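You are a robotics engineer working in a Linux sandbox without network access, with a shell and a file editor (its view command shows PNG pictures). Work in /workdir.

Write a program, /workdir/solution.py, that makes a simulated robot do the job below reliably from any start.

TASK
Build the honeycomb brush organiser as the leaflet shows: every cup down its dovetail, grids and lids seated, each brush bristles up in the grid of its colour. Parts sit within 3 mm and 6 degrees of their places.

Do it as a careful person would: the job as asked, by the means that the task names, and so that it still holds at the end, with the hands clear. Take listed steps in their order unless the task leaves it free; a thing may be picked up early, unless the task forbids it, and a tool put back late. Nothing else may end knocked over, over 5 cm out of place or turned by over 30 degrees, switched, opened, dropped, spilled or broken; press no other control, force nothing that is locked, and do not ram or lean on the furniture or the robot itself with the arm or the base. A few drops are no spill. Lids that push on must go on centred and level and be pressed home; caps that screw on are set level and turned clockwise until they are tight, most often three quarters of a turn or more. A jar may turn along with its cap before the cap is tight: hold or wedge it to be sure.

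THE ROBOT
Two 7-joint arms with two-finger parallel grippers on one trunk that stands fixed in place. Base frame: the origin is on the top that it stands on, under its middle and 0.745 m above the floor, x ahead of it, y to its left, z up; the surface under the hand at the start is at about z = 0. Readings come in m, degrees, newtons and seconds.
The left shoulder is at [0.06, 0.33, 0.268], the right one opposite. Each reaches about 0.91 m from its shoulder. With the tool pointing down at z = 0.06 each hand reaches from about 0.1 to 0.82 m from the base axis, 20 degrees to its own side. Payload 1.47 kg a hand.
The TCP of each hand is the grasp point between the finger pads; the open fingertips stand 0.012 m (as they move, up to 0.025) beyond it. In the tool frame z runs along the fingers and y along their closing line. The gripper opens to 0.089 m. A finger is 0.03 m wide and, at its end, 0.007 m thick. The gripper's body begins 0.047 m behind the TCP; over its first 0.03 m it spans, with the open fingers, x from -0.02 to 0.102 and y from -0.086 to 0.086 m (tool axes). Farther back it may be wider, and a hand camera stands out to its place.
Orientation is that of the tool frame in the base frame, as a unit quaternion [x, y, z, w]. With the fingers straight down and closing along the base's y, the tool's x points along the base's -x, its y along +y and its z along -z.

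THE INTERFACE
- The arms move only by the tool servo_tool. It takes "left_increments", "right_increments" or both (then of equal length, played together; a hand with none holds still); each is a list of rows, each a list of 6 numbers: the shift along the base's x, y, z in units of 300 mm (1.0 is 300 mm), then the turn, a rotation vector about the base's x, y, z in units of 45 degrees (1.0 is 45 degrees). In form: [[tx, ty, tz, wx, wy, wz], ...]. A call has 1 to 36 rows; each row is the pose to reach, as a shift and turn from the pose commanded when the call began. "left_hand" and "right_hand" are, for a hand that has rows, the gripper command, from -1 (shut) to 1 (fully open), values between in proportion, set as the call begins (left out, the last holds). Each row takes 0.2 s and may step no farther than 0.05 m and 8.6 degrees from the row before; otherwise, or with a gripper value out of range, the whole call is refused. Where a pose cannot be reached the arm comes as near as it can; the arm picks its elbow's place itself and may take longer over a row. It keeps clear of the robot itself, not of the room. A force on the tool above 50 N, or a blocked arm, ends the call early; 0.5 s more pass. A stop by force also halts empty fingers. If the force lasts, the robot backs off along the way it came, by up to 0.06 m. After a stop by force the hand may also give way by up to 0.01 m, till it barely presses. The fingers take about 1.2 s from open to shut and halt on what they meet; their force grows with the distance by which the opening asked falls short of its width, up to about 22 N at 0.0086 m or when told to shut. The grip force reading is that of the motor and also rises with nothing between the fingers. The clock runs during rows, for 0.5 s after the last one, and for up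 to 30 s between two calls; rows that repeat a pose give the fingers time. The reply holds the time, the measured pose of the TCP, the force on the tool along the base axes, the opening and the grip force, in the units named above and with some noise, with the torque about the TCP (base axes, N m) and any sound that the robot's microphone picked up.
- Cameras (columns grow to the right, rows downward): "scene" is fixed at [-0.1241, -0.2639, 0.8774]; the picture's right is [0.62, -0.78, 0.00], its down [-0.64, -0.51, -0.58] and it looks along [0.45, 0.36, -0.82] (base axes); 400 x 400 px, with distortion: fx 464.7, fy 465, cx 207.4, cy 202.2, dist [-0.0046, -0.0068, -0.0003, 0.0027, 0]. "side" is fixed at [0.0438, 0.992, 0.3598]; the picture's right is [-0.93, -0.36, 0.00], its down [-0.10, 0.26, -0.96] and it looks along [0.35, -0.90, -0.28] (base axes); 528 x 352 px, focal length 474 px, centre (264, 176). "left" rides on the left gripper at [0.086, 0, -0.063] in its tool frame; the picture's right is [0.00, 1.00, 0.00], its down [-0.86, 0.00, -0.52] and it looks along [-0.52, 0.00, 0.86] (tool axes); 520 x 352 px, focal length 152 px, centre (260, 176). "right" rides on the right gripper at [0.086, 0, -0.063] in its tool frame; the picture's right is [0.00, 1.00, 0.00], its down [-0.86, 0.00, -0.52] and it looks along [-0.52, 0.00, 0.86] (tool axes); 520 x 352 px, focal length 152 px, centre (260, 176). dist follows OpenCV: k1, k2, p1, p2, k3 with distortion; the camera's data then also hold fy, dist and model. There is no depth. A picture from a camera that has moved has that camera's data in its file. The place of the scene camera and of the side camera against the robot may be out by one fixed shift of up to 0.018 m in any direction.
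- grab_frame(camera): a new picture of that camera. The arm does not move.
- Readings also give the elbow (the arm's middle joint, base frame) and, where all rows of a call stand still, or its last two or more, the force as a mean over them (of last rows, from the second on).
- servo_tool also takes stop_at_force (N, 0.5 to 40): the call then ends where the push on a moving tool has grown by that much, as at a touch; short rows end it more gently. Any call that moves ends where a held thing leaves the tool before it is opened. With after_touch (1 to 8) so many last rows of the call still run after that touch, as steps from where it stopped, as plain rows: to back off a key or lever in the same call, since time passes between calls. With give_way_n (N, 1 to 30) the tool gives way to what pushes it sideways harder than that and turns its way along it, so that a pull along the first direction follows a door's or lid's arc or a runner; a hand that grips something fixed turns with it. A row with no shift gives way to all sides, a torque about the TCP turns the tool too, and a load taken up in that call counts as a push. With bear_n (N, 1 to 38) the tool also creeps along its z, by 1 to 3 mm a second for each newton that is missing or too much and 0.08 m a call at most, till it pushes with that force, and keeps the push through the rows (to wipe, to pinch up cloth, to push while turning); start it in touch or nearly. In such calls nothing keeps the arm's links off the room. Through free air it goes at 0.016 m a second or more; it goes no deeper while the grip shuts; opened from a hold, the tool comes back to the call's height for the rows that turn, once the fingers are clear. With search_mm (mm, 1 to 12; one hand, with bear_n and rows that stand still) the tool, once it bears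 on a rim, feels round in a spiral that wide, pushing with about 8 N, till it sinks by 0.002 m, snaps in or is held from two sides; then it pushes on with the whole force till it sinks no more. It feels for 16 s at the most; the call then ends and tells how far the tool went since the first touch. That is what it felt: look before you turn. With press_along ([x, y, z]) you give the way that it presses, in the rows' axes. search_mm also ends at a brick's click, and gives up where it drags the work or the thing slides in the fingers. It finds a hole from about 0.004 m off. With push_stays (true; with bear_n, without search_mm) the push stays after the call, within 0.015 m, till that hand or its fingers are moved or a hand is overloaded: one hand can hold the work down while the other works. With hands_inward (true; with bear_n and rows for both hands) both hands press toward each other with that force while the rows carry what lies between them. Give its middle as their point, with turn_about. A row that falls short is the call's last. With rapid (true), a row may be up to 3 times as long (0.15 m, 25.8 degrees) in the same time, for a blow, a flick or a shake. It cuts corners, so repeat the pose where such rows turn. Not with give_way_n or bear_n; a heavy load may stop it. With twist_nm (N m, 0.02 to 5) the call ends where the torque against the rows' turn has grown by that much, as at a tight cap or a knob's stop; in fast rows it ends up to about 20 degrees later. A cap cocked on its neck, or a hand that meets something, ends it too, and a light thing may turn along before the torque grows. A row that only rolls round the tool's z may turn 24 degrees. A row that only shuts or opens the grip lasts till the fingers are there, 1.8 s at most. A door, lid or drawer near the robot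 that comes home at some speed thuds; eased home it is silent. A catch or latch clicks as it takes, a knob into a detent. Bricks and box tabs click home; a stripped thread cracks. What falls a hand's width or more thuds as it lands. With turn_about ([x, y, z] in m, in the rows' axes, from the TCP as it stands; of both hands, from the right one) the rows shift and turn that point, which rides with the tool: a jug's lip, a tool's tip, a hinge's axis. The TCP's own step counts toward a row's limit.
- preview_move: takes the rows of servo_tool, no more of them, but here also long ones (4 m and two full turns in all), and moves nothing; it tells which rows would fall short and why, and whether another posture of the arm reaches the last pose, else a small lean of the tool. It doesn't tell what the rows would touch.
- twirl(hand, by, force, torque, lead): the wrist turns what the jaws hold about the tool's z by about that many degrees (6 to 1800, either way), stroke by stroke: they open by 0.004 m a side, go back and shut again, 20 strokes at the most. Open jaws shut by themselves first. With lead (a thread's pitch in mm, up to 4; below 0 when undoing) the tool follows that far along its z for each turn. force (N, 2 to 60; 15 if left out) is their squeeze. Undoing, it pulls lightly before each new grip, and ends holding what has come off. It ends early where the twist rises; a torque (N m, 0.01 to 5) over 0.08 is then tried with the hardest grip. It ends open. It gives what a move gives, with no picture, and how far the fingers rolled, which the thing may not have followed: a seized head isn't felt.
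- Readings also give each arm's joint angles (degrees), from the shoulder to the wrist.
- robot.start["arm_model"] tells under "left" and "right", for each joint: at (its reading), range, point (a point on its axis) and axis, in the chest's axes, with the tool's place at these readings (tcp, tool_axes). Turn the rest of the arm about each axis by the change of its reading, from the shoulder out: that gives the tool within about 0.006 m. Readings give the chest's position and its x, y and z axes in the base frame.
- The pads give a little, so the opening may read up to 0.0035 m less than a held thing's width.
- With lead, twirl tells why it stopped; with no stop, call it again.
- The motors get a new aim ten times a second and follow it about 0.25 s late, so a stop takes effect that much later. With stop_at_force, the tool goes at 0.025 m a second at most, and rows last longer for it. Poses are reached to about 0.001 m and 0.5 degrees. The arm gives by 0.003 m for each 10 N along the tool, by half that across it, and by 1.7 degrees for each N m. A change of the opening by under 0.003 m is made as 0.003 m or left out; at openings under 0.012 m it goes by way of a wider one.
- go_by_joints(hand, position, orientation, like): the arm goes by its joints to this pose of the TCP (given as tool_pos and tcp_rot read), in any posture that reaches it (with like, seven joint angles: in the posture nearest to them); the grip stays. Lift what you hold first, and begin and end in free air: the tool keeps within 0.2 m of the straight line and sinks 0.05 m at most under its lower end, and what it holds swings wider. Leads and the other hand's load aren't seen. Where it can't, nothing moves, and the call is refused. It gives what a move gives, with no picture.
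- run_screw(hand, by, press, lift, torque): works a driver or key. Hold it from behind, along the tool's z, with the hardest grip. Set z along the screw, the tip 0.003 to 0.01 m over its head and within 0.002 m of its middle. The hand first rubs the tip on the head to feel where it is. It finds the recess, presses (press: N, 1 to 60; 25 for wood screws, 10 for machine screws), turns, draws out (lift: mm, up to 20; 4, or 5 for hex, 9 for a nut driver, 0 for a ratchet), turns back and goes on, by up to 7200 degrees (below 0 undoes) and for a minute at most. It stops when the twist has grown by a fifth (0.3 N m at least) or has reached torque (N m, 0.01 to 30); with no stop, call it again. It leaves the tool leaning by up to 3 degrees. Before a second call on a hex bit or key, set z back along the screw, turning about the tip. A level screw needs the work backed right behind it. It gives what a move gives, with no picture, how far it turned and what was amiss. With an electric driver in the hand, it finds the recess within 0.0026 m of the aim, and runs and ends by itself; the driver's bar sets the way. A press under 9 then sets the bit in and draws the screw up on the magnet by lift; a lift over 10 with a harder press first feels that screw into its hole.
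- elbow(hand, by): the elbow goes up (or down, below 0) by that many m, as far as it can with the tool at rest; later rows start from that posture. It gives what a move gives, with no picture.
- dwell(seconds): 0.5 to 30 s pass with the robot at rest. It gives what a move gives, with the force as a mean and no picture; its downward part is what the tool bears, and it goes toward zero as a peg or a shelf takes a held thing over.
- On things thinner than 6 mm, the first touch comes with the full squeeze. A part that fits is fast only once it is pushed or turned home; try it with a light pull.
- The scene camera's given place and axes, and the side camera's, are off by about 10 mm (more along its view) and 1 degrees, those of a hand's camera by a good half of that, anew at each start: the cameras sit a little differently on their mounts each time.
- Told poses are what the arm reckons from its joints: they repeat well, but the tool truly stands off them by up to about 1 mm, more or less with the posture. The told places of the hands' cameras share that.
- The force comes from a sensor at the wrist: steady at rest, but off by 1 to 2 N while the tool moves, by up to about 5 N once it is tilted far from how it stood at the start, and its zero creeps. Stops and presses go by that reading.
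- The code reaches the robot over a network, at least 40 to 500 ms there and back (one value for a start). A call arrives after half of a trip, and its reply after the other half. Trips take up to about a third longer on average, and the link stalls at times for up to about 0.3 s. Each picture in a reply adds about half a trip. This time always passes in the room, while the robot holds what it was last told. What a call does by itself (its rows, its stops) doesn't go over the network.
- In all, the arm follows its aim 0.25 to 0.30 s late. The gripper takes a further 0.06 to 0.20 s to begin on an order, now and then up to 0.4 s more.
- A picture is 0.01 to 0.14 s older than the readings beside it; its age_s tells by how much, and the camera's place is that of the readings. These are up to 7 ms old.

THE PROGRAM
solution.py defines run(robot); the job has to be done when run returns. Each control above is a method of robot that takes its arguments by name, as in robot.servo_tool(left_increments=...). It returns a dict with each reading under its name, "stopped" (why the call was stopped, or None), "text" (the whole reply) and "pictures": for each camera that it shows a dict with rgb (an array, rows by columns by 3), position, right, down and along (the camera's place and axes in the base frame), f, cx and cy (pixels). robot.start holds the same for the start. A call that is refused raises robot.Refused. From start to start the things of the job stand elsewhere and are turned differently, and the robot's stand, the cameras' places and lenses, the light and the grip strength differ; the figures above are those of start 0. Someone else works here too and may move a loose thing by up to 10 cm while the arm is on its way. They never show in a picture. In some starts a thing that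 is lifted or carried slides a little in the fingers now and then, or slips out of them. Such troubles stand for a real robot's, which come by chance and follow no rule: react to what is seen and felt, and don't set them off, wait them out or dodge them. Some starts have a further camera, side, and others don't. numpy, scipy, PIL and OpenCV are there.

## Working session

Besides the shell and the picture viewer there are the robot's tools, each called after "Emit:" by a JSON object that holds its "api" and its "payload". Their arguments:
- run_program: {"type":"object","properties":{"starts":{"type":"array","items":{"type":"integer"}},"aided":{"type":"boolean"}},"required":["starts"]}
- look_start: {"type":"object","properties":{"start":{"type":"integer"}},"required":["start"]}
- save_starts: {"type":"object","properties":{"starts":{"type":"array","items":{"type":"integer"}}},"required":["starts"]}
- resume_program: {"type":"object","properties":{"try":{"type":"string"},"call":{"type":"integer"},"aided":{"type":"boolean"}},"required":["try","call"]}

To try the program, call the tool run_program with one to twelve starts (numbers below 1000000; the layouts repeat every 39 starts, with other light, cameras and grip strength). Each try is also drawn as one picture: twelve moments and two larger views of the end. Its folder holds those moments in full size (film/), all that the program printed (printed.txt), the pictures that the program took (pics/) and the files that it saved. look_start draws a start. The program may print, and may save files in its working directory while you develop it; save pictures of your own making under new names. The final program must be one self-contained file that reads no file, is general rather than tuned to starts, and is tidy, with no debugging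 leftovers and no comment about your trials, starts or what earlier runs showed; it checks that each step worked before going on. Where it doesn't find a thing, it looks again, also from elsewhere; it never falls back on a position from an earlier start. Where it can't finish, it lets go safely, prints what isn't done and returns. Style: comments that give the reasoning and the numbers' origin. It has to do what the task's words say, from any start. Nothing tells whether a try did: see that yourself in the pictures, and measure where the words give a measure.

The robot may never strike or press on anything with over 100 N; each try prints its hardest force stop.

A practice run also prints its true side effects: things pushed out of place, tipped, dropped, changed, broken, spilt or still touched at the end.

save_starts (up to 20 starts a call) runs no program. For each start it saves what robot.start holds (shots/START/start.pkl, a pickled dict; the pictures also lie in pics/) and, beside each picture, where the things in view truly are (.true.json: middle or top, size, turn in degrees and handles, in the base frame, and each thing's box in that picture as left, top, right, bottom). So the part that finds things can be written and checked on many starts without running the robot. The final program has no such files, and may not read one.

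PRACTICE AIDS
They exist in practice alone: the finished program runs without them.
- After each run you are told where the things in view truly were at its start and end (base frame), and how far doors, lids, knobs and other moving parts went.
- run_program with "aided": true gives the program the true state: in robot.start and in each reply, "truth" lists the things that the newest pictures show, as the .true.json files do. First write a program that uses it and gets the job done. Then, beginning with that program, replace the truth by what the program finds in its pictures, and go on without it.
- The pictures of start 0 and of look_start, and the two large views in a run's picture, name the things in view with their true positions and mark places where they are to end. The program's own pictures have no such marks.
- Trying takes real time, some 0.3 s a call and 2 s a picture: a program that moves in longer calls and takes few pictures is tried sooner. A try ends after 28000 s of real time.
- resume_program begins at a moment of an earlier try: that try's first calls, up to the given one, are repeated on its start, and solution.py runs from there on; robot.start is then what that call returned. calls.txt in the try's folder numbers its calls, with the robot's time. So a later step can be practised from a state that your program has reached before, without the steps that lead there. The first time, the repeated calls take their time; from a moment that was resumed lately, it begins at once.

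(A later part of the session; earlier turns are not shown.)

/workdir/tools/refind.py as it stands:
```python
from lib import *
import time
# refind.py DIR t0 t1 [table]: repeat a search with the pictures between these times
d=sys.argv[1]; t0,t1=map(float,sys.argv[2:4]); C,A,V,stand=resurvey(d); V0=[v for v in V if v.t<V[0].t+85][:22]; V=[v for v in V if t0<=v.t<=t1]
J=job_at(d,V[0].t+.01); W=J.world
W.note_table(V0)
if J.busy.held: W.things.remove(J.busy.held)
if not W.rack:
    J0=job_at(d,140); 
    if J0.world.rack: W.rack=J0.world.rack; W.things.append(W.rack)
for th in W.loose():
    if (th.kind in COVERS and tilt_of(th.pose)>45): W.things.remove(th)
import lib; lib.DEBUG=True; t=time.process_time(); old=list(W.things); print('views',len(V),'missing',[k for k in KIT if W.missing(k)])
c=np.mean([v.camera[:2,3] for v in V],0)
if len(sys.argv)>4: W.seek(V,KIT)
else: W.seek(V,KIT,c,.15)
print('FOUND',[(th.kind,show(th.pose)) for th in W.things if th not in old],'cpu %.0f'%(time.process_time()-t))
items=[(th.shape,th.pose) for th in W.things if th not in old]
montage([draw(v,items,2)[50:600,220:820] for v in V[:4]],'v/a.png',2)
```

```bash
cd /workdir && cat src/g_planner.py
```

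```text
# ----------------------------------------------------------------------------
# Ways to hold a part.
# ----------------------------------------------------------------------------
RELEASE = 0.006     # the jaws open by this much to let go


class Grasp:
    """The tool's pose in a part's frame, and the width that the jaws hold.

    spare is the room on each side as they come down, stand_off the way back along the fingers
    until they are clear of the part, and cost how much less the grasp is liked than the best.
    A grasp across corners lets the part turn: it will do to set a part up, but not to fit it.
    """

    def __init__(self, tool, width, spare, stand_off, cost, firm=True):
        self.tool, self.width, self.stand_off, self.cost, self.firm = tool, width, stand_off, cost, firm
        self.opening = width + 2 * spare


def fingertips_at(place, side, pitch, width, across=0.0, beyond=0.0):
    """The tool with the middle of its fingertips at place, then shifted along its own x and z."""
    return hand_pose(place, side, pitch) @ shift(across, 0, beyond - fingertip(width))


def cup_grasps(kind):
    """From outside at the rim. The slanting ones, and those across corners, are for a cup that has fallen;
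    one that lies in a tight place is taken round its middle, or by no more than half of two flats."""
    pitches = (0, 15, -15, 30, -30, 45, -45, 60, -60, 90, -90, 120, -120, 135, -135)
    for side, pitch, shallow in itertools.product(range(0, 360, 30), pitches, (False, True)):
        corners, steep = side % 60 == 0, abs(pitch) <= 30
        if corners and (abs(pitch) < 30 or shallow):
            continue
        width = 2 * FLAT / (np.cos(np.pi / 6) if corners else 1)
        depth, slant = 0.011 if shallow and steep else 0.022, abs(heading(pitch)[1])
        height = np.interp(abs(pitch), (60, 120), (CUP_HEIGHT[kind] - depth, depth))
        if shallow and not steep:
            tool = fingertips_at(UP * height, side, pitch, width)
        else:
            # A finger is as wide as a flat, so on the flats beside the rail it has to keep 4 mm back from the hub.
            back = heading(side) * 0.004 * np.sign(heading(side)[0].round(1)) * (not corners)
            tool = fingertips_at(UP * height - back, side, pitch, width, beyond=0.012 * slant)
        # With the camera on the rail's side, one picture shows both the rail and its slot.
        cost = abs(pitch) / 90 + 2 * corners + 0.3 * shallow + 0.3 * (heading(side)[0] < 0.5)
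        yield Grasp(tool, width, 0.004 if shallow and not steep else 0.007, depth + 0.014 + 0.03 * slant, cost, not corners)


def cover_grasps(kind):
    """By the knob, the pads 2 mm above the plate; one that lies on its back, by the plate's edges."""
    for side in range(0, 360, 30):
        width = 2 * KNOB_RADIUS[kind]
        for pitch in (0, 15, -15):
            height = LID_TOP + 0.002 + 0.015 * abs(heading(pitch)[1])
            yield Grasp(fingertips_at(UP * height, side, pitch, width), width, 0.008, 0.03, abs(pitch) / 30)
        width = 2 * FLAT / (np.cos(np.pi / 6) if side % 60 == 0 else 1)
        for pitch in (75, -75, 90, -90, 105, -105, 120, -120, 135, -135):
            yield Grasp(fingertips_at(UP * 0.008, side, pitch, width, beyond=0.006), width, 0.008, 0.045, 2)


def brush_grasps(kind):
    """By the ferrule, with a corner of the slanting pads: they pass under the bristles, and
    the camera, level with the grip, sees the whole handle and the hole that it is to enter."""
    width = FERRULE_WIDTH
    # Pitch, the corner's height, how far it reaches past the axis, and cost. The third way clears a grid's
    # knob, and the later ones the table beside a brush that lies.
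    ways = ((-35, 0.118, 0.008, 0), (-45, 0.122, 0.008, 0.3), (-32, 0.125, 0.006, 0.7),
            (-60, 0.125, 0.004, 1.5), (-45, 0.125, 0.004, 1.8), (-33, 0.125, 0.004, 2.1))
    for side, (pitch, height, past, cost) in itertools.product(range(0, 360, 15), ways):
        tool = fingertips_at(UP * height - heading(side) * past, side, pitch, width, across=0.015)
        yield Grasp(tool, width, 0.007, 0.04, cost)
    # One that lies in a tight place is taken square on, wherever there is room along it.
    for side, pitch, height in itertools.product(range(0, 360, 15), (-90, 90), (0.04, 0.065, 0.09, 0.118)):
        yield Grasp(fingertips_at(UP * height, side, pitch, width, beyond=0.003), width, 0.003, 0.02, 2, False)


def box_distance(points, boxes):
    outside = np.maximum(np.maximum(boxes[:, 0] - points[:, None], points[:, None] - boxes[:, 1]), 0)
    return np.sqrt((outside * outside).sum(axis=2).min(initial=1))


def clears_part(grasp, kind):
    """Whether the hand, opened a little, is clear of the very part that it is to hold."""
    return box_distance(apply(inverse(grasp.tool), SHAPES[kind].skin), hand_boxes(grasp.width + RELEASE)) > 0.0005


GRASPS = {kind: [grasp for grasp in make(kind) if clears_part(grasp, kind)]
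          for kinds, make in ((CUPS, cup_grasps), (COVERS, cover_grasps), (BRUSHES, brush_grasps)) for kind in kinds}


# ----------------------------------------------------------------------------
# Planning: which arm, which grasp, which posture and which way.
# ----------------------------------------------------------------------------
LINK_RADIUS = 0.055
STEEPEST = 66       # degrees by which the tool may lean: beyond that the hand's body meets the table
SHOVE = 0.035       # room for an open finger and a lean
MAST = np.linspace((0, 0, 0), (0, 0, 0.6), 16)      # the scene camera's, between the shoulders
MAST_BRACKET = prism_shape(rectangle(-0.1, 0.105, -0.045, 0.045), 0, 0.125)


def lowest(tool, gap, load=()):
    """The height of the lowest point of the hand and of its load (points in the tool frame)."""
    boxes = hand_boxes(gap)
    own = (boxes.mean(axis=1) @ tool[2, :3] - (boxes[:, 1] - boxes[:, 0]) / 2 @ np.abs(tool[2, :3])).min()
    return tool[2, 3] + (np.reshape(load, (-1, 3)) @ tool[2, :3]).min(initial=own)


def load_of(thing, grasp):
    return apply(inverse(grasp.tool), thing.shape.skin[::3]) if thing else np.zeros((0, 3))


def lean_of(tool):
    return 180 - tilt_of(tool)


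def detours(arm, goal, joints):
    """Postures that may serve as stops between the arm's present one and joints."""
    for (tool, near), rise in itertools.product(((arm.tool, arm.joints), (goal, joints)), (0.05, 0.11)):
        yield arm.solve(lifted(tool, rise), near)
    for share in (0, 0.25, 0.5, 0.75, 1):
        posture = arm.joints + (joints - arm.joints) * share
        for lean, turn in itertools.product((0, -12, -30), (0, 25, -25, 50, -50)):
            yield posture + (turn, lean, 0, 0, 0, 0, 0)
        for lean, bend in ((-10, 115), (-25, 135), (-35, 120)):     # drawn in, the tool pointing down
            yield np.array([posture[0], lean, 0, bend, 0, 180 - lean - bend, posture[6]])


class Space:
    """The room that some things leave free."""

    def __init__(self, things):
        clouds = [apply(thing.pose, thing.shape.skin) for thing in things]
        self.cloud = np.vstack([MAST_BRACKET.skin, *clouds]).astype(np.float32)
        self.parts = np.vstack([np.zeros((1, 3)), *(c for c, thing in zip(clouds, things) if thing.kind != "leaflet")])
        self.tree = spatial.cKDTree(self.cloud, balanced_tree=False)

    def round_hand(self, tool, gap, most):
        boxes, points = np.float32(hand_boxes(gap)), apply(np.float32(inverse(tool)), self.cloud)
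        boxes[0, 0, 1] = boxes[1, 0, 1]     # nothing else is to come between the jaws either
        near = (points > boxes.min(axis=(0, 1)) - most) & (points < boxes.max(axis=(0, 1)) + most)
        return min(most, box_distance(points[near.all(axis=1)], boxes))

    def round_points(self, points, most):
        return self.tree.query(points, distance_upper_bound=most)[0].min(initial=most)

    def top(self, point, radius):
        """The height of what stands within radius of a plumb line through point."""
        return self.parts[np.hypot(*(self.parts - point).T[:2]) < radius, 2].max(initial=0)


class Station:
    """An arm at a place of work: the tool's pose and the joints there."""

    def __init__(self, arm, tool, joints, cost):
        self.arm, self.tool, self.joints, self.cost = arm, tool, joints, cost

    def check(self, tool):
        """A pose worked out from newer pictures has to be near the one for which there is known to be room."""
        distance, angle = gap_between(tool, self.tool)
        if distance > 0.008 or angle > 8:
            raise Setback("the part or its place has shifted")


class Planner:
    def __init__(self, world, arms):
        self.world, self.arms = world, arms
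        self.refused = []       # stations that the robot turned down
        self.blocked = []       # poses of the tool on the way to which the fingers met something
        self.rests = {}
        for arm in arms:
            # At rest an arm points out to its own side, so that its elbow does not lean over the work.
            outward = 72 * np.sign(arm.shoulder[1])
            tool = hand_pose(arm.shoulder * (1, 1, 0) + heading(outward) * 0.47 + UP * 0.3, outward)
            self.rests[arm] = Station(arm, tool, next(arm.postures(tool)), 0)
        self.rest_links = {arm: np.vstack(arm.links(rest.joints)[1:]) for arm, rest in self.rests.items()}

    @property
    def ceiling(self):
        """How high a thing may stand that has not been seen."""
        return BOARD_TOP + (BRUSH_LENGTH if any(map(self.world.missing, BRUSHES)) else CUP_HEIGHT["tall"] + 0.005)

    def other(self, arm):
        return self.arms[1 - self.arms.index(arm)]

    def space(self, *but):
        return Space([thing for thing in self.world.things if thing not in but])

    def body_slack(self, arm, joints, gap, space):
        """By how much a posture is clear of the robot itself, of the room and of the things."""
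        tool, upper, fore = arm.links(joints)
        back, boxes, other = inverse(tool), hand_boxes(gap), self.rest_links[self.other(arm)]
        links = np.vstack([upper[8:], fore])
        x, _, z = np.vstack([links, apply(tool, [(0, 0, -0.15), (0, 0, -0.03), (0.06, 0, -0.07)])]).T + LINK_RADIUS
        return min(box_distance(apply(back, upper), boxes) - 0.068,     # what the robot allows to its own links
                   box_distance(apply(back, other), boxes) - 0.15,      # and to the other arm's
                   box_distance(apply(back, MAST), boxes) - 0.06,
                   spatial.distance.cdist(links, other).min() - 0.19,
                   spatial.distance.cdist(links, MAST).min() - 0.06 - LINK_RADIUS,
                   space.round_points(links, 0.1) - 0.02 - LINK_RADIUS,
                   links[:, 2].min() - 0.03 - LINK_RADIUS,
                   # The wall behind the table is at x = 0.73; from z = 0.5 up, a lamp stands out to x = 0.575.
                   (0.7 - x).min(), np.maximum(0.56 - x, 0.485 - z).min())

    def above(self, tool, gap, space, load=()):
        """The tool raised until hand and load are 25 mm above all that stands near."""
        top = max(self.ceiling, space.top(tool[:3, 3], 0.16))
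        return lifted(tool, max(0, top + 0.025 - lowest(tool, gap, load)))

    def is_barred(self, tool, gap, floor):
        """Whether the fingers have met something there before, or would meet a board beside a part that rests on floor."""
        if any(distance < 0.006 and angle < 10 for distance, angle in (gap_between(tool, other) for other in self.blocked)):
            return True
        return (floor < BOARD_TOP / 2 and lowest(tool, gap) < BOARD_TOP
                and box_distance(apply(inverse(tool), self.world.boards), hand_boxes(gap)[:4]) < 0.002)

    def reach(self, arm, poses, gap, space, over=False):
        """A station at the first of the poses, from which the arm reaches the others too."""
        for joints in arm.postures(poses[0], over):
            if any(bad.arm is arm and np.abs(bad.joints - joints).max() < 8 for bad in self.refused):
                continue
            chain = (arm.solve(goal, joints) for goal in poses)
            if all(arm.allows(link) and link[3] > 42 and self.body_slack(arm, link, gap, space) > 0 for link in chain):
                return Station(arm, poses[0], joints, abs(joints[2]) / 80 + max(0, joints[3] - 165) / 15)
        return None

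    def station(self, arm, thing, place, grasp, gap, space, over=False):
        """How an arm can take a thing at place, or let go of it there, with its jaws at gap; or None."""
        tool = place @ grasp.tool
        backed = tool @ shift(z=-grasp.stand_off)
        # A grip is never quite as planned, so less is asked once the part is held.
        floor = np.clip(apply(place, thing.shape.skin)[:, 2].min(), 0, BOARD_TOP)
        if lowest(tool, grasp.width) < floor - 0.002 * bool(arm.held) or self.is_barred(tool, gap, floor):
            return None
        room = 0.007
        for step in [tool, between(tool, backed, 0.5), backed, lifted(tool, 0.02), lifted(tool, 0.05), lifted(backed, 0.04)]:
            room = space.round_hand(step, gap, room)
            if room < (0.0004 if arm.held else 0.0012):
                return None
        highest = self.above(tool, gap, space, load_of(thing, grasp))
        found = self.reach(arm, [tool, backed, highest, self.above(lifted(backed, 0.04), gap, space)], gap, space, over)
        if found:
            found.cost += (0.007 - room) / 0.006
        return found

    def stations(self):
        """The same as a function that remembers its answers: many grasps of a symmetric part come to one."""
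        spaces, known = {}, {}

        def station(arm, thing, place, grasp, gap, over):
            tool = place @ grasp.tool
            key = arm, over, round(gap, 4), np.round(tool + 0.0, 4).tobytes()
            if key not in known and lean_of(tool) < STEEPEST:
                spaces[thing] = spaces.get(thing) or self.space(thing)
                known[key] = self.station(arm, thing, place, grasp, gap, spaces[thing], over)
            return known.get(key)
        return station

    def holds(self, thing, targets, firm):
        """The ways (arm, grasp, wrist turned over) to leave a part at one of the targets."""
        station = self.stations()
        return [(arm, grasp, over) for arm, grasp, over in itertools.product(self.arms, GRASPS[thing.kind], (False, True))
                if (grasp.firm or not firm) and any(
                    station(arm, thing, place, grasp, grasp.width + RELEASE, over) for place, _ in targets)]

    def transfer(self, things, targets, busy, firm=True, next_holds=None):
        """The best way to bring one of the things to one of the targets, as (thing, grasp, station to take
        it, target's index, station to leave it); or None. busy is the arm that is not at rest.

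        targets are (pose, cost). If the arm holds the thing already, only the second half is planned.
        The robot does not turn a loaded wrist over, so both stations have it the same way round.
        With next_holds, only targets count at which the thing can be taken again in one of these.
        """
        options = []
        for thing in things:
            held = busy.held is thing
            for grasp, arm in itertools.product([busy.grasp] if held else GRASPS[thing.kind], [busy] if held else self.arms):
                start = thing.pose @ grasp.tool
                usable = (held or lean_of(start) < STEEPEST) and (grasp.firm or not firm)
                for k, (target, cost) in enumerate(targets if usable else ()):
                    end = target @ grasp.tool
                    if lean_of(end) < STEEPEST:
                        # The wrist's roll and the distance stand in for the time that the way takes.
                        rolls = [wrap(bearing(tool[:3, 0]) - bearing(tool[:3, 3] - arm.shoulder)) for tool in (start, end)]
                        cost += (grasp.cost + (lean_of(start) + lean_of(end)) / 120 + 0.7 * (arm is not busy)
                                 + abs(rolls[0] - rolls[1]) / 600 + max(np.abs(rolls)) / 900
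                                 + max(0.5, np.linalg.norm(start[:2, 3] - arm.shoulder[:2])))
                        options += [(cost + 2.4 * over, arm, thing, grasp, k, over)
                                    for over in ([arm.turned_over] if held else (False, True))]
        station, found = self.stations(), []

        def leads_on(thing, place):
            return any(station(arm, thing, place, grasp, grasp.opening, over) for arm, grasp, over in next_holds)

        for cost, arm, thing, grasp, k, over in sorted(options, key=lambda option: option[0]):
            # Stations only add to the cost, so those that come later can gain little.
            if found and cost > min(found, key=lambda way: way[0])[0] - 0.15 - 0.02 * len(found):
                break
            start = busy.held is thing or station(arm, thing, thing.pose, grasp, grasp.opening, over)
            end = start and station(arm, thing, targets[k][0], grasp, grasp.width + RELEASE, over)
            if end and (not next_holds or leads_on(thing, targets[k][0])):
                start = end if busy.held is thing else start
                found.append((cost + start.cost + end.cost, thing, grasp, start, k, end))
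        return min(found, key=lambda way: way[0])[1:] if found else None

    def shove(self, thing):
        """A way to push a part into the open with the shut fingers, as (station behind it, shift); or None."""
        skin, alone, others, found = thing.skin, Space([thing]), self.space(thing), []
        bottom, top = skin[:, 2].min(), skin[:, 2].max()
        for way in range(0, 360, 30):
            push = heading(way) * SHOVE
            rooms = [others.round_points(skin + push * share, 0.04) for share in (0, 0.25, 0.5, 0.75, 1, 1.5)]
            if min(rooms) < min(rooms[0] - 0.001, 0.004) or rooms[-1] < 0.01:
                continue
            # Low down is best, lest it tip. Where it lies against something, the tips get behind it only near its top.
            for rise, side, lean in itertools.product((0.004, 0.02, 0.038), (90, -90), (0, 20, -20)):
                tips = pose(thing.middle * (1, 1, 0) + UP * (bottom + rise), rotation(heading(way + 90) * lean))
                tools = (pose(-heading(way) * back) @ tips @ fingertips_at((0, 0, 0), way + side, 0, 0)
                         for back in np.arange(0.006, 0.1, 0.002) if bottom + rise < top - 0.005)
                tool = next((tool for tool in tools if alone.round_hand(tool, 0, 0.003) > 0.002), None)
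                if tool is None or any(self.is_barred(pose(push * share) @ tool, 0, bottom) for share in (0, 0.5)):
                    continue
                path = [tool, pose(push / 2) @ tool, pose(push) @ tool, lifted(tool, 0.03), self.above(tool, 0, others)]
                if all(others.round_hand(step, 0, 0.003) > 0.002 for step in path) and alone.round_hand(path[3], 0, 0.003) > 0.002:
                    stations = filter(None, (self.reach(arm, path, 0, others) for arm in self.arms))
                    found += [(at.cost + 10 * rise + abs(lean) / 100 - 50 * rooms[4], at, push) for at in stations]
        return min(found, key=lambda way: way[0])[1:] if found else None

    def viewpoint(self, arm, point, height, back, sides, pitch):
        """The quickest easy station with the camera at height, and back from point toward one of the sides."""
        space, found = self.space(arm.held), []
        for side in sides:
            tool = hand_pose((0, 0, 0), side, pitch)
            tool[:3, 3] = point * np.array([1, 1, 0]) + heading(side) * back + UP * height - tool[:3, :3] @ MOUNT[:3, 3]
            tool = self.above(tool, arm.gap, space, load_of(arm.held, arm.grasp))
            if space.round_hand(tool, arm.gap, 0.03) > 0.02:    # the leaflet stands higher than the hand rises
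                found.append(self.reach(arm, [tool], arm.gap, space))
        found = [at for at in found if at and at.cost < 0.8]
        return min(found, key=lambda at: 3 * at.cost + np.abs(at.joints - arm.joints).max() / 90, default=None)

    def route(self, arm, goal, joints):
        """Postures on the way to goal, such that even swings from one to the next keep clear; or None."""
        space, load = self.space(arm.held), load_of(arm.held, arm.grasp)

        def slack(posture):
            """What is to spare: for the hand, for its load, for the load beside the arm's own foot, and so on."""
            tool, upper, _ = arm.links(posture)
            carried = apply(tool, load)
            return np.array([space.round_hand(tool, arm.gap, 0.02) - 0.02, space.round_points(carried, 0.02) - 0.02,
                             spatial.distance.cdist(carried, np.vstack([upper, MAST])).min(initial=1) - 0.03 - LINK_RADIUS,
                             lowest(tool, arm.gap, load) - self.ceiling - 0.01, self.body_slack(arm, posture, arm.gap, space)])

        def is_clear(a, b):
            count = int(np.abs((b - a) * (1, 1, 1, 1, 0.6, 0.6, 0.3)).max() / 3) + 2    # steps of about 25 mm
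            return all(all(slack(a + (b - a) * ((k * 0.618) % 1)) > needed) for k in range(1, count + 1))

        def legs(a, b):
            """The robot makes a swing as asked only if the tool neither strays far nor sinks on it, nor
            tips a load. It does not find a posture again in which the wrist is straight."""
            tools = np.array([arm.forward(posture)[0] for posture in np.linspace(a, b, 9)])
            places, leans = tools[:, :3, 3], [lean_of(tool) for tool in tools]
            strays = np.linalg.norm(places - np.linspace(places[0], places[-1], 9), axis=1).max()
            tips = arm.held and max(leans) > max(leans[0], leans[-1]) + 5
            if strays < 0.15 and places[:, 2].min() > places[[0, -1], 2].min() - 0.035 and not tips:
                return [b]
            middle = max((a + (b - a) * share for share in (0.5, 0.4, 0.6, 0.3, 0.7)), key=lambda stop: min(abs(stop[5]), 9))
            return legs(a, middle) + legs(middle, b)

        # The way may be as tight as its ends are, so long as the goal itself touches nothing.
        if slack(joints)[:3].min() < -0.018:
            return None
        needed = np.min([np.zeros(5), slack(arm.joints), slack(joints)], axis=0) - 0.004
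        if is_clear(arm.joints, joints):
            return legs(arm.joints, joints)
        stops = [stop for stop in detours(arm, goal, joints) if arm.allows(stop) and abs(stop[5]) > 9 and all(slack(stop) > needed)]
        stops = np.array([arm.joints, joints, *stops])
        # Take the shortest chain of stops, and strike out its first swing that is not clear, until all are.
        lengths = spatial.distance.cdist(stops, stops, "chebyshev") + spatial.distance.cdist(stops, stops) / 2 + 30
        cleared = {}
        while len(cleared) < 600:
            toward = csgraph.dijkstra(lengths, indices=1, return_predecessors=True)[1]
            if toward[0] < 0:
                break
            way, here = [], 0
            while here != 1:
                swing = here, toward[here]
                if swing not in cleared:
                    cleared[swing] = is_clear(*stops[list(swing)])
                if not cleared[swing]:
                    lengths[swing] = lengths[swing[::-1]] = 0
                    break
                way, here = way + legs(*stops[list(swing)]), swing[1]
            else:
                return way
        return None

    def order(self, slots):
        """Put in order slots that may be filled in any: last the easiest to reach with all others filled."""
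        filled, order = {slot: Thing(slot.kind, slot.pose) for slot in slots}, []

        def effort(slot):
            thing, best = filled[slot], np.inf
            space = Space(self.world.built() + self.world.of_kind("leaflet") + [t for t in filled.values() if t is not thing])
            targets = slot.targets()[:1 + (slot.kind in CUPS)]
            for over, (place, cost), arm, grasp in itertools.product((False, True), targets, self.arms, GRASPS[slot.kind]):
                cost += grasp.cost + 0.7 * (arm.name == "right") + 1.2 * over
                if cost < best - 0.3 and grasp.firm and lean_of(place @ grasp.tool) < 50:
                    station = self.station(arm, thing, place, grasp, grasp.width + RELEASE, space, over)
                    best = min(best, cost + station.cost if station else np.inf)
            return best

        while len(filled) > 1:
            # The brushes' colours take turns: in their rack, those of one colour box in one of the other.
            kinds = [slot.kind for slot in filled]
            due = [slot for slot in filled if slot.kind not in BRUSHES or 2 * kinds.count(slot.kind) >= len(kinds)]
            order.insert(0, min(due, key=effort))
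            del filled[order[0]]
        return [*filled, *order]
```

```bash
cd /workdir && cat src/b_shapes.py | sed -n 150,312p; cat src/c_vision.py
```

```text
    shape.solid(polygon(0.088, 6), 0, PLATE_TOP - 0.002)
    for angle in range(0, 360, 60):
        face = turned(slot, angle)
        for a, b, count in zip(face, face[1:], (2, 1, 4, 1, 2)):
            shape.line([*a, HUB_TOP], [*b, HUB_TOP], count, 1.0 if count != 2 else 0.6)
        shape.posts(face[[1, 4]], PLATE_TOP, HUB_TOP, 4, 0.6)
        shape.solid(turned(rectangle(bore, back, -0.0113, 0.0113), angle), PLATE_TOP, HUB_TOP)
        shape.solid(np.vstack([face[3:], turned(slot[1:3], angle + 60)]), PLATE_TOP, HUB_TOP)
    shape.wall(hexagon(FLAT), PLATE_TOP, HUB_TOP)
    shape.wall(hexagon(bore), HUB_TOP - 0.001, HUB_TOP)
    for radius in (0.09, 0.075, 0.06, 0.045):
        shape.wall(polygon(radius, 24), PLATE_TOP - 0.001, PLATE_TOP, 0.01)
    return shape.done()


RAIL = np.array([(FLAT, -0.0044), (0.0317, -0.0078), (0.0317, 0.0078), (FLAT, 0.0044)])
RAIL_TOP = 0.042


def add_rail(shape):
    for a, b, count in zip(RAIL, RAIL[1:], (1, 4, 1)):
        shape.line([*a, RAIL_TOP], [*b, RAIL_TOP], count)
    shape.posts(RAIL[1:3], 0.002, RAIL_TOP, 7)
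    shape.solid(RAIL, 0.002, RAIL_TOP)
    shape.wall(RAIL, 0.0, RAIL_TOP)
    return shape


def cup_shape(kind):
    """A cup's body, alike from all six sides. A 1.5 mm chamfer runs round its foot."""
    shape, height = Shape(), CUP_HEIGHT[kind]
    shape.ring(hexagon(FLAT), height, 5)
    shape.ring(hexagon(MOUTH), height, 5)
    shape.ring(hexagon(FLAT), 0.0015, 4, 0.6)
    shape.ring(hexagon(MOUTH), CUP_FLOOR, 3, 0.5)
    shape.posts(hexagon(FLAT), 0.0015, height, int(height / 0.009))
    for angle in range(0, 360, 60):
        # The walls overlap at the corners, so that no line of sight slips through a seam.
        wall = [(MOUTH, -0.0161), (FLAT, -0.0147), (FLAT, 0.0147), (MOUTH, 0.0161)]
        shape.solid(turned(wall, angle), 0.0015, height)
    shape.solid(hexagon(MOUTH + 0.001), 0, CUP_FLOOR)
    shape.wall(hexagon(FLAT), 0, height)
    for flat in (0.021, 0.014, 0.007):      # no finger is to go into it
        shape.wall(hexagon(flat), height - 0.001, height)
    shape.paint[COLOUR[kind]] = np.array([(*point, z) for point in polygon(0.014, 3) for z in (0.012, height - 0.008)])
    return shape


def cover_shape(kind):
    """A lid or a grid: a plug, a plate and a round knob; a grid has three holes as well."""
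    shape, knob = Shape(), KNOB_RADIUS[kind]
    shape.ring(hexagon(FLAT - 0.0002), LID_TOP, 6)
    shape.ring(hexagon(FLAT - 0.0002), PLUG, 2, 0.3)
    shape.ring(hexagon(0.021), 0, 3, 0.4)
    shape.circle(knob - 0.0003, KNOB_TOP - 0.0003, 12, 0.7)
    shape.circle(knob, LID_TOP, 10, 0.7)
    shape.rods.append((knob, LID_TOP, knob, KNOB_TOP, 3, 0.7))
    for angle in HOLE_ANGLES if kind != "lid" else ():
        shape.circle(HOLE_RADIUS, LID_TOP, 10, 0.8, heading(angle) * HOLE_RING)
    shape.solid(hexagon(FLAT - 0.0002), PLUG, LID_TOP)
    shape.solid(hexagon(0.021), 0, PLUG)
    shape.solid(polygon(knob - 0.0004, 8), LID_TOP, KNOB_TOP - 0.0003)
    shape.wall(hexagon(FLAT), PLUG, LID_TOP)
    shape.wall(hexagon(0.015), LID_TOP - 0.001, LID_TOP)
    shape.wall(hexagon(0.022), 0, 0.001)
    shape.wall(polygon(knob, 10), LID_TOP, KNOB_TOP)
    shape.paint["warm"] = np.array([(0, 0, 0.018), (0, 0, 0.022)])
    shape.paint[COLOUR[kind]] = np.array([(*point, LID_TOP) for point in polygon(0.0195, 6)])
    return shape.done()


FERRULE = (0.112, 0.136)


def brush_shape(kind):
    """A handle with a tapered end, a copper ferrule and an egg-shaped head."""
    shape, head = Shape(), HEAD_RADIUS[kind]
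    profile = [(0.0027, 0.002), (HANDLE, 0.023), (HANDLE, FERRULE[0]), (HANDLE, FERRULE[1]),
               (head, 0.146), (0.9 * head, 0.153)]
    for ((r0, z0), (r1, z1)), count in zip(zip(profile, profile[1:]), (3, 12, 4, 2, 1)):
        shape.rods.append((r0, z0, r1, z1, count, 1.0))
        shape.solid(polygon(min(r0, r1) * 0.98, 6), z0, z1)
        shape.wall(polygon(max(r0, r1), 8), z0, z1, 0.005)
    for z in FERRULE:
        shape.circle(HANDLE, z, 10, 0.7)
    shape.wall(polygon(0.6 * head, 6), BRUSH_LENGTH - 0.001, BRUSH_LENGTH)
    shape.paint["copper"] = np.outer((0.119, 0.124, 0.129), UP)
    shape.paint[COLOUR[kind]] = np.outer((0.07, 0.08, 0.09, 0.1), UP)
    return shape.done()


def leaflet_shape():
    """An A3 board, printed with two rows of four panels. It faces -x."""
    shape, half, height = Shape(), 0.213, 0.305
    for y in (-half, -0.104, 0, 0.104, half):
        shape.line((0, y, 0), (0, y, 0.27), 14)
    for z in (0, 0.14, height):
        shape.line((0, -half, z), (0, half, z), 24)
    for angle in range(0, 360, 15):     # the disc of the view from above
        out, along = heading(angle), heading(angle + 90)
        shape.marks.append([0, 0.046 * out[0] - 0.155, 0.046 * out[1] + 0.064, 0, *along[:2], 1])
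    shape.solid(rectangle(0, 0.02, -half, half), 0, height)
    shape.skin = [(0, y, z) for y in np.linspace(-half, half, 72) for z in np.linspace(0, height, 52)]
    return shape.done()


def prism_shape(outline, z0, z1, step=0.01):
    """A plain obstacle."""
    shape = Shape()
    shape.solid(outline, z0, z1)
    middle = np.mean(outline, axis=0)
    shape.wall(outline, z0, z1, step)
    for share in (0.7, 0.4, 0.1):
        shape.wall(middle + (outline - middle) * share, z1 - 0.001, z1, step)
    return shape.done()


SHAPES = {"stand": stand_shape(), "leaflet": leaflet_shape()}
SHAPES.update({kind: add_rail(cup_shape(kind)).done() for kind in CUPS})
SHAPES.update({kind: cover_shape(kind) for kind in COVERS})
SHAPES.update({kind: brush_shape(kind) for kind in BRUSHES})
PLAIN_CUPS = {kind: cup_shape(kind).done() for kind in CUPS}
RAIL_ALONE = add_rail(Shape()).done()


# ----------------------------------------------------------------------------
# The gripper, in the tool frame.
# ----------------------------------------------------------------------------
FULL_OPENING = 0.089
MOUNT = pose((0.086, 0, -0.063), spin(y=-31.2)[:3, :3] @ spin(z=90)[:3, :3])    # the hand camera as told


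def fingertip(gap):
    """How far the tips stand beyond the TCP: they swing on 55 mm links, from 12 mm (open) to 25 mm."""
    return np.sqrt(0.055 ** 2 - (gap / 2 - 0.009) ** 2) - 0.030


def hand_boxes(gap):
    """The hand as boxes, each [low corner, high corner]. The first four are the fingers."""
    tip, y = fingertip(gap), gap / 2
    one_side = [[(-0.015, y, tip - 0.05), (0.015, y + 0.007, tip)],                      # pad
                [(-0.009, y + 0.007, tip - 0.05), (0.009, y + 0.013, tip - 0.009)],      # its backing
                [(-0.015, y + 0.002, -0.06), (0.015, y + 0.021, tip - 0.046)],           # inner link
                [(-0.009, y + 0.013, -0.06), (0.009, y + 0.034, tip - 0.040)],           # outer link
                [(-0.009, y + 0.030, -0.10), (0.009, y + 0.050, tip - 0.054)]]
    boxes = []
    for low, high in one_side:
        boxes += [[low, high], [(low[0], -high[1], low[2]), (high[0], -low[1], high[2])]]
    boxes += [[(-0.021, -0.05, -0.08), (0.021, 0.05, -0.047)],      # body, widening toward the wrist
              [(-0.038, -0.05, -0.25), (0.038, 0.05, -0.075)],
              [(-0.060, -0.025, -0.13), (-0.030, 0.025, -0.075)],   # box on its back
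              [(0.030, -0.008, -0.125), (0.095, 0.008, -0.065)],    # camera bracket
              [(0.068, -0.020, -0.090), (0.112, 0.020, -0.045)]]    # camera
    return np.array(boxes)


def hand_shape(gap):
    """What the hand hides from its own camera, with 1 mm to spare."""
    shape = Shape()
    for low, high in hand_boxes(gap)[:12] + np.array([-0.001, 0.001])[:, None]:
        shape.solid(rectangle(low[0], high[0], low[1], high[1]), low[2], high[2])
        shape.skin += [low, high]
    return shape.done()


# ----------------------------------------------------------------------------
# Vision: a thing is found by laying its shape over the edges in the pictures.
# ----------------------------------------------------------------------------
# Colours against the table's white, in logarithms so that shade changes only the last trait:
# the range of hue (0 is red, 90 blue), of its strength, and of lightness.
ANY = (-180, 180)
PALETTE = {"pink": ((-35, 18), (0.13, 2), ANY), "tan": ((-75, -45), (0.1, 0.42), ANY),
           "green": ((-168, -95), (0.08, 2), ANY), "purple": ((15, 80), (0.18, 2), ANY),
           "copper": ((-66, -35), (0.3, 2), ANY), "warm": ((-75, -25), (0.12, 2), ANY),
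           "white": (ANY, (0, 0.1), (-0.85, 2)), "dark grey": (ANY, (0, 0.2), (-4, -0.35)),
           "black": (ANY, (0, 0.35), (-4, -0.8))}


def with_even_blur(rgb):
    """A picture smoothed against grain, or sharpened, to a blur of 0.75 pixels; lenses range from 0.3 to 1.1.

    Its own blur shows in how much a further one flattens its strongest edges.
    """
    rgb = np.float32(rgb)
    fine, coarse = (np.hypot(*np.gradient(cv2.GaussianBlur(rgb.mean(axis=2), (0, 0), blur))) for blur in (0.5, 1.5))
    crest = (coarse >= np.percentile(coarse, 98)) & (coarse >= 0.97 * ndimage.maximum_filter(coarse, 3))
    ratio = max(1.3, np.median(ndimage.maximum_filter(fine, 3)[crest] / (coarse[crest] + 1e-6)))
    excess = max(0, (1.5 ** 2 - (0.5 * ratio) ** 2) / (ratio ** 2 - 1)) - 0.75 ** 2
    soft = cv2.GaussianBlur(rgb, (0, 0), np.sqrt(abs(excess)) + 1e-3)
    return soft if excess < 0 else np.maximum(2 * rgb - soft, 0)


class View:
    """One picture of a hand camera."""

    def __init__(self, picture, arm):
        axes = np.array([picture["right"], picture["down"], picture["along"]]).T
        self.told = pose(picture["position"], Rotation.from_matrix(axes).as_matrix())
        self.tool = self.told @ inverse(MOUNT)
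        self.arm, self.hand = arm, hand_shape(arm.gap)
        self.rgb = np.ascontiguousarray(picture["rgb"], np.uint8)
        self.focal = float(picture["f"])
        self.centre = np.array([picture["cx"], picture["cy"]]) - 0.5   # pixel middles lie on whole numbers
        self.size = np.array(self.rgb.shape[1::-1])
        self.fields = {}

    @property
    def camera(self):
        return self.told @ self.arm.camera_error

    @property
    def tones(self):
        """The picture for finding edges; the root makes those in shade count like those in light."""
        return self.cached("tones", lambda: 16 * np.sqrt(with_even_blur(self.rgb) + 8))

    def cached(self, key, make):
        if key not in self.fields:
            self.fields[key] = make()
        return self.fields[key]

    def pixels(self, points):
        """Where points, given in the camera's frame, lie in the picture."""
        return points[..., :2] / np.maximum(points[..., 2:], 1e-3) * self.focal + self.centre

    def shows(self, points, others=()):
        """Which points of the room are in the picture, hidden neither by the hand nor by others."""
        camera = self.camera
        local = apply(inverse(camera), points)
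        spots = self.pixels(local)
        clear = (local[:, 2] > 0.02) & np.all((spots > 3) & (spots < self.size - 4), axis=1)
        for shape, place in [(self.hand, self.tool), *others]:
            if not clear.any():
                break
            back = inverse(place)
            eye, ends = apply(back, camera[:3, 3]), apply(back, points[clear])
            rays = ends - eye
            share = np.clip(rays @ (shape.middle - eye) / (rays * rays).sum(axis=1), 0, 1)
            if np.linalg.norm(eye + rays * share[:, None] - shape.middle, axis=1).min() < shape.reach:
                clear[clear] = ~shape.hides(eye, ends)
        return clear

    def tones_at(self, points):
        spots = self.pixels(apply(inverse(self.camera), points))
        return cv2.remap(self.tones, np.float32(spots[None]), None, cv2.INTER_LINEAR, borderMode=cv2.BORDER_REPLICATE)[0]

    def visible_edges(self, shape, place, others=()):
        marks = shape.edges(apply(inverse(place), self.camera[:3, 3]))
        return marks[self.shows(apply(place, marks[:, :3]), [(shape, place), *others])]

    def match(self, marks, to_camera, span):
        """Look across each mark, span pixels either way, for the picture's edge.

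        Gives the edge's offset, how clear it is (0 to 1), the mark's weight, and how the
        offset changes with the twelve numbers of to_camera.
        """
        points = apply(to_camera, marks[:, :3])
        spots = self.pixels(points)
        along = self.pixels(points + marks[:, 3:6] @ to_camera[:3, :3].T * 1e-3) - spots
        scale = np.linalg.norm(along, axis=1) + 1e-9
        along /= scale[:, None]
        across = along[:, ::-1] * (1, -1)
        steps = np.arange(-span - 1, span + 1.01, 0.5)
        line = spots[:, None] + across[:, None] * steps[:, None]
        profile = sum(cv2.remap(self.tones, (line + k * along[:, None]).astype(np.float32), None, cv2.INTER_CUBIC,
                                borderMode=cv2.BORDER_REPLICATE) for k in (-1, 0, 1)) / 3
        slope = np.linalg.norm(profile[:, 2:] - profile[:, :-2], axis=2)
        before, here, after = slope[:, :-2], slope[:, 1:-1], slope[:, 2:]
        offsets = steps[2:-2] + 0.25 * (after - before) / np.maximum(2 * here - before - after, 1e-6)
        # Grain alone gives slopes of about 2 a pixel; an edge counts half at 6.
        clarity = ((here >= before) & (here > after)) * here ** 2 / (here ** 2 + 6.0 ** 2)
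        best = np.arange(len(marks)), (clarity * np.exp(-2 * (steps[2:-2] / span) ** 2)).argmax(axis=1)
        depth = np.maximum(points[:, 2:], 1e-3)
        rate = np.hstack([across, -(across * points[:, :2]).sum(axis=1, keepdims=True) / depth]) * self.focal / depth
        rate = rate[:, :, None] * np.hstack([marks[:, :3], np.ones((len(marks), 1))])[:, None]
        # Marks are about 4 mm apart: those that crowd closer than 3 pixels share their weight.
        weight = marks[:, 6] * np.minimum(1, scale * 4 / 3)
        return np.where(clarity[best] > 0, offsets[best], 0), clarity[best], weight, rate.reshape(-1, 12)

    def edge_field(self, blur):
        """Edge directions, as doubled angles so that dark to light equals light to dark, spread by blur."""
        def make():
            dx, dy = (cv2.Sobel(self.tones, cv2.CV_32F, *order, scale=1 / 8) for order in ((1, 0), (0, 1)))
            power = (dx * dx + dy * dy).sum(axis=2) + 6.0 ** 2
            field = np.dstack([(dy * dy - dx * dx).sum(axis=2) / power, -2 * (dx * dy).sum(axis=2) / power])
            field = cv2.GaussianBlur(field * self.open_part()[..., None], (0, 0), blur)
            return np.dstack([field, self.open_part()])
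        return self.cached(("edges", blur), make)

    def open_part(self):
        """1 where the picture shows the room and 0 where it shows the hand."""
        def make():
            spots = np.dstack(np.meshgrid(np.arange(1.5, self.size[0], 4), np.arange(1.5, self.size[1], 4)))
            rays = np.dstack([(spots - self.centre) / self.focal, np.ones(spots.shape[:2])]).reshape(-1, 3)
            lens = MOUNT @ self.arm.camera_error
            hidden = self.hand.hides(lens[:3, 3], apply(lens, rays)).reshape(spots.shape[:2])
            hidden = ndimage.binary_dilation(hidden)
            return cv2.resize(np.float32(~hidden), tuple(self.size), interpolation=cv2.INTER_NEAREST)
        return self.cached("open", make)

    def painted(self, colour):
        """1 where the picture has a colour of the palette, -1 where it has not, 0 on the hand."""
        def classify():
            pixels = self.rgb[self.open_part() > 0][::7].astype(np.float32) + 1
            grey = pixels[pixels.max(axis=1) < 1.3 * pixels.min(axis=1)]
            grey = grey if len(grey) > 100 else pixels
            level = grey.sum(axis=1)
            white = np.median(grey[level >= np.percentile(level, 60)], axis=0)     # the table
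            red, green, blue = cv2.split(np.log(cv2.GaussianBlur(self.rgb / white, (0, 0), 0.7) + 0.03))
            traits = (np.degrees(np.arctan2(blue - green, red - green)), np.hypot(blue - green, red - green),
                      (red + green + blue) / 3)
            inside = {name: np.all([(low <= trait) & (trait <= high) for trait, (low, high) in zip(traits, bounds)],
                                   axis=0) for name, bounds in PALETTE.items()}
            return {name: np.int8((2 * mask - 1) * self.open_part()) for name, mask in inside.items()}
        return self.cached("palette", classify)[colour]

    def colour_votes(self, points, colour):
        """The same at points of the room, with 0 for those outside the picture."""
        spots = np.round(self.pixels(apply(inverse(self.camera), points))).astype(int)
        within = np.all((spots >= 0) & (spots < self.size), axis=-1)
        return self.painted(colour)[spots[..., 1] * within, spots[..., 0] * within] * within

    def nearness(self, points):
        """How much this view counts at the points: less and less beyond 0.2 m."""
        return np.float32(np.minimum(1, 0.2 / np.linalg.norm(points - self.camera[:3, 3], axis=-1)) ** 3)


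class Fit:
    """How a shape lies over the pictures: its pose, the share of its visible edges that the
    pictures bear out, and how much of it was visible (in marks)."""

    def __init__(self, place, support, seen):
        self.pose, self.support, self.seen = place, support, seen


def adjust(terms, slack, spans):
    """Least squares on the distances from marks to the pictures' edges.

    terms: (view, marks, function from the unknowns to the marks' frame in the camera's)
    slack: how far each unknown is expected to lie from 0
    spans: how many pixels far to look for edges, round by round
    """
    unknowns, steps = np.zeros(len(slack)), np.eye(len(slack)) * 0.01
    prior = np.diag(0.5 / np.square(slack))     # edges are good to about 0.7 pixels, as neighbours err alike
    terms = [term for term in terms if len(term[1])]
    for span in spans if terms else ():
        rows = []
        for view, marks, frame in terms:
            now = frame(unknowns)
            offset, clarity, weight, rate = view.match(marks, now, span)
            change = np.array([(frame(unknowns + step) - now)[:3].ravel() for step in steps]).T / 0.01
            rows.append(np.column_stack([offset, clarity * weight, rate @ change]))
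        rows = np.vstack(rows)
        offset, weight, jacobian, move = rows[:, 0], rows[:, 1], rows[:, 2:], np.zeros(len(slack))
        for _ in range(4):
            robust = weight / (1 + ((offset - jacobian @ move) / (0.25 * span)) ** 2)
            move = np.linalg.solve(jacobian.T @ (jacobian * robust[:, None]) + prior,
                                   jacobian.T @ (robust * offset) - prior @ unknowns)
        unknowns = unknowns + move
    return unknowns


def judge(shape, place, views, others=(), edges=None):
    borne = seen = 0.0
    for view in views:
        marks = view.visible_edges(shape, place, others) if edges is None else edges(view)
        if len(marks):
            offset, clarity, weight, _ = view.match(marks, inverse(view.camera) @ place, 2)
            borne += (weight * clarity * np.exp(-(offset / 0.8) ** 2)).sum()
            seen += weight.sum()
    return Fit(place, borne / max(seen, 1e-6), seen)


# Slack in millimetres and degrees along and about a thing's own axes.
FREE = (8, 8, 8, 10, 10, 10)
ON_TABLE = (8, 8, 0.01, 0.01, 0.01, 8)
WIDE, NARROW = (5, 4, 3, 2, 2, 1.5), (3, 2, 1.5, 1.5)


def refine(shape, place, views, others=(), slack=FREE, spans=WIDE, pivot=None):
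    """Settle a rough pose onto the pictures' edges. The slack counts from pivot, a pose in the shape's frame."""
    pivot = shift(*shape.middle) if pivot is None else pivot
    start, back = place @ pivot, inverse(pivot)
    terms = [(view, view.visible_edges(shape, place, others),
              lambda x, first=inverse(view.camera) @ start: first @ nudge(x) @ back) for view in views]
    return judge(shape, start @ nudge(adjust(terms, slack, spans)) @ back, views, others)


def sweep(view, marks, places, blur):
    """Lay marks, already turned, at many places of the room: the same marks at all, or its own at each.

    Gives for each place the agreement with the picture's edges and the weight of the marks in sight.
    """
    back, marks = np.float32(inverse(view.camera)), np.float32(marks)
    points, along = (marks[..., k:k + 3] @ back[:3, :3].T for k in (0, 3))
    origins = apply(back, np.float32(places))
    x, y, z = (origins[:, k, None] + points[..., k] for k in range(3))
    z = np.maximum(z, 1e-3)
    x, y = x / z, y / z
    dx, dy = along[..., 0] - x * along[..., 2], along[..., 1] - y * along[..., 2]
    centre = np.float32(view.centre)
    found = cv2.remap(view.edge_field(blur), x * view.focal + centre[0], y * view.focal + centre[1], cv2.INTER_LINEAR)
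    agreement = (found[..., 0] * (dx * dx - dy * dy) + found[..., 1] * 2 * dx * dy) / (dx * dx + dy * dy + 1e-6)
    return (agreement * marks[..., 6]).sum(axis=1), (found[..., 2] * marks[..., 6]).sum(axis=1)


def search(marks_for, turns, places, views, blur=1.5):
    """Try every turn at every place; give each place's best score and the turn that has it.

    marks_for(view, turn) gives the marks to try, about the point that is to lie at the place.
    Views count the more the nearer they are and the more of the marks they show.
    """
    scores = np.zeros((len(turns), len(places)), np.float32)
    nearness = [view.nearness(places) for view in views]
    for row, turn in zip(scores, turns):
        total = np.full(len(places), 2.0, np.float32)     # keeps a few stray marks from scoring high
        for view, near in zip(views, nearness):
            marks = marks_for(view, turn)
            if len(marks) and near.max() > 0.05:
                marks = np.hstack([marks[:, :3] @ turn.T, marks[:, 3:6] @ turn.T, marks[:, 6:]])
                agreement, weight = sweep(view, marks, places, blur)
                row += agreement * near
                total += weight * near
        row /= total
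    return scores.max(axis=0), scores.argmax(axis=0)


def lattice(low, high, step):
    axes = [np.linspace(a, b, int(round((b - a) / step)) + 1) for a, b in zip(low, high)]
    return np.array(np.meshgrid(*axes)).reshape(3, -1).T


def peaks(scores, places, apart, most):
    """Indices of the best places that lie at least apart from each other."""
    scores, found = scores.copy(), []
    while len(found) < most and scores.max(initial=0) > 0:
        found.append(scores.argmax())
        scores[np.linalg.norm(places - places[found[-1]], axis=1) < apart] = 0
    return found
```

```bash
cd /workdir && (time ./py tools/refind.py runs/024_start17 1260 1324.5 table) 2>&1 | cut -c1-400
```

```text
views 14 missing ['black brush', 'purple brush']
black brush False 0.36 0.14 54 (0.163 0.714 0.013 y0 t3) | 0.28 0.05 98 (0.574 0.287 0.011 y0 t10)X | 0.28 0.04 156 (0.532 0.287 0.006 y-2 t3) | 0.20 0.05 86 (0.417 -0.163 0.006 y1 t2) | 0.20 0.05 86 (0.417 -0.187 0.008 y-1 t3)
purple brush False 0.29 0.06 104 (0.405 -0.142 0.010 y0 t2)
black brush True 0.79 0.19 211 (0.368 -0.047 0.013 y-2 t89) | 0.73 0.03 202 (0.378 -0.030 0.013 y10 t89) | 0.71 0.03 215 (0.275 -0.207 0.016 y1 t91) | 0.68 0.03 194 (0.384 -0.020 0.013 y-3 t89) | 0.63 0.03 188 (0.392 -0.006 0.015 y4 t90)
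purple brush True 0.75 0.58 138 (0.392 -0.174 0.042 y-0 t46) | 0.68 0.58 131 (0.389 -0.180 0.035 y-0 t46) | 0.46 0.04 103 (0.385 -0.197 0.012 y-1 t42) | 0.46 0.68 157 (0.380 -0.183 0.053 y-2 t54) | 0.41 0.26 142 (0.384 -0.192 0.042 y-1 t59)
FOUND [('purple brush', '(0.393 -0.174 0.042 y-0 t46)')] cpu 169

real	2m52.919s
user	2m50.809s
sys	0m1.017s
```

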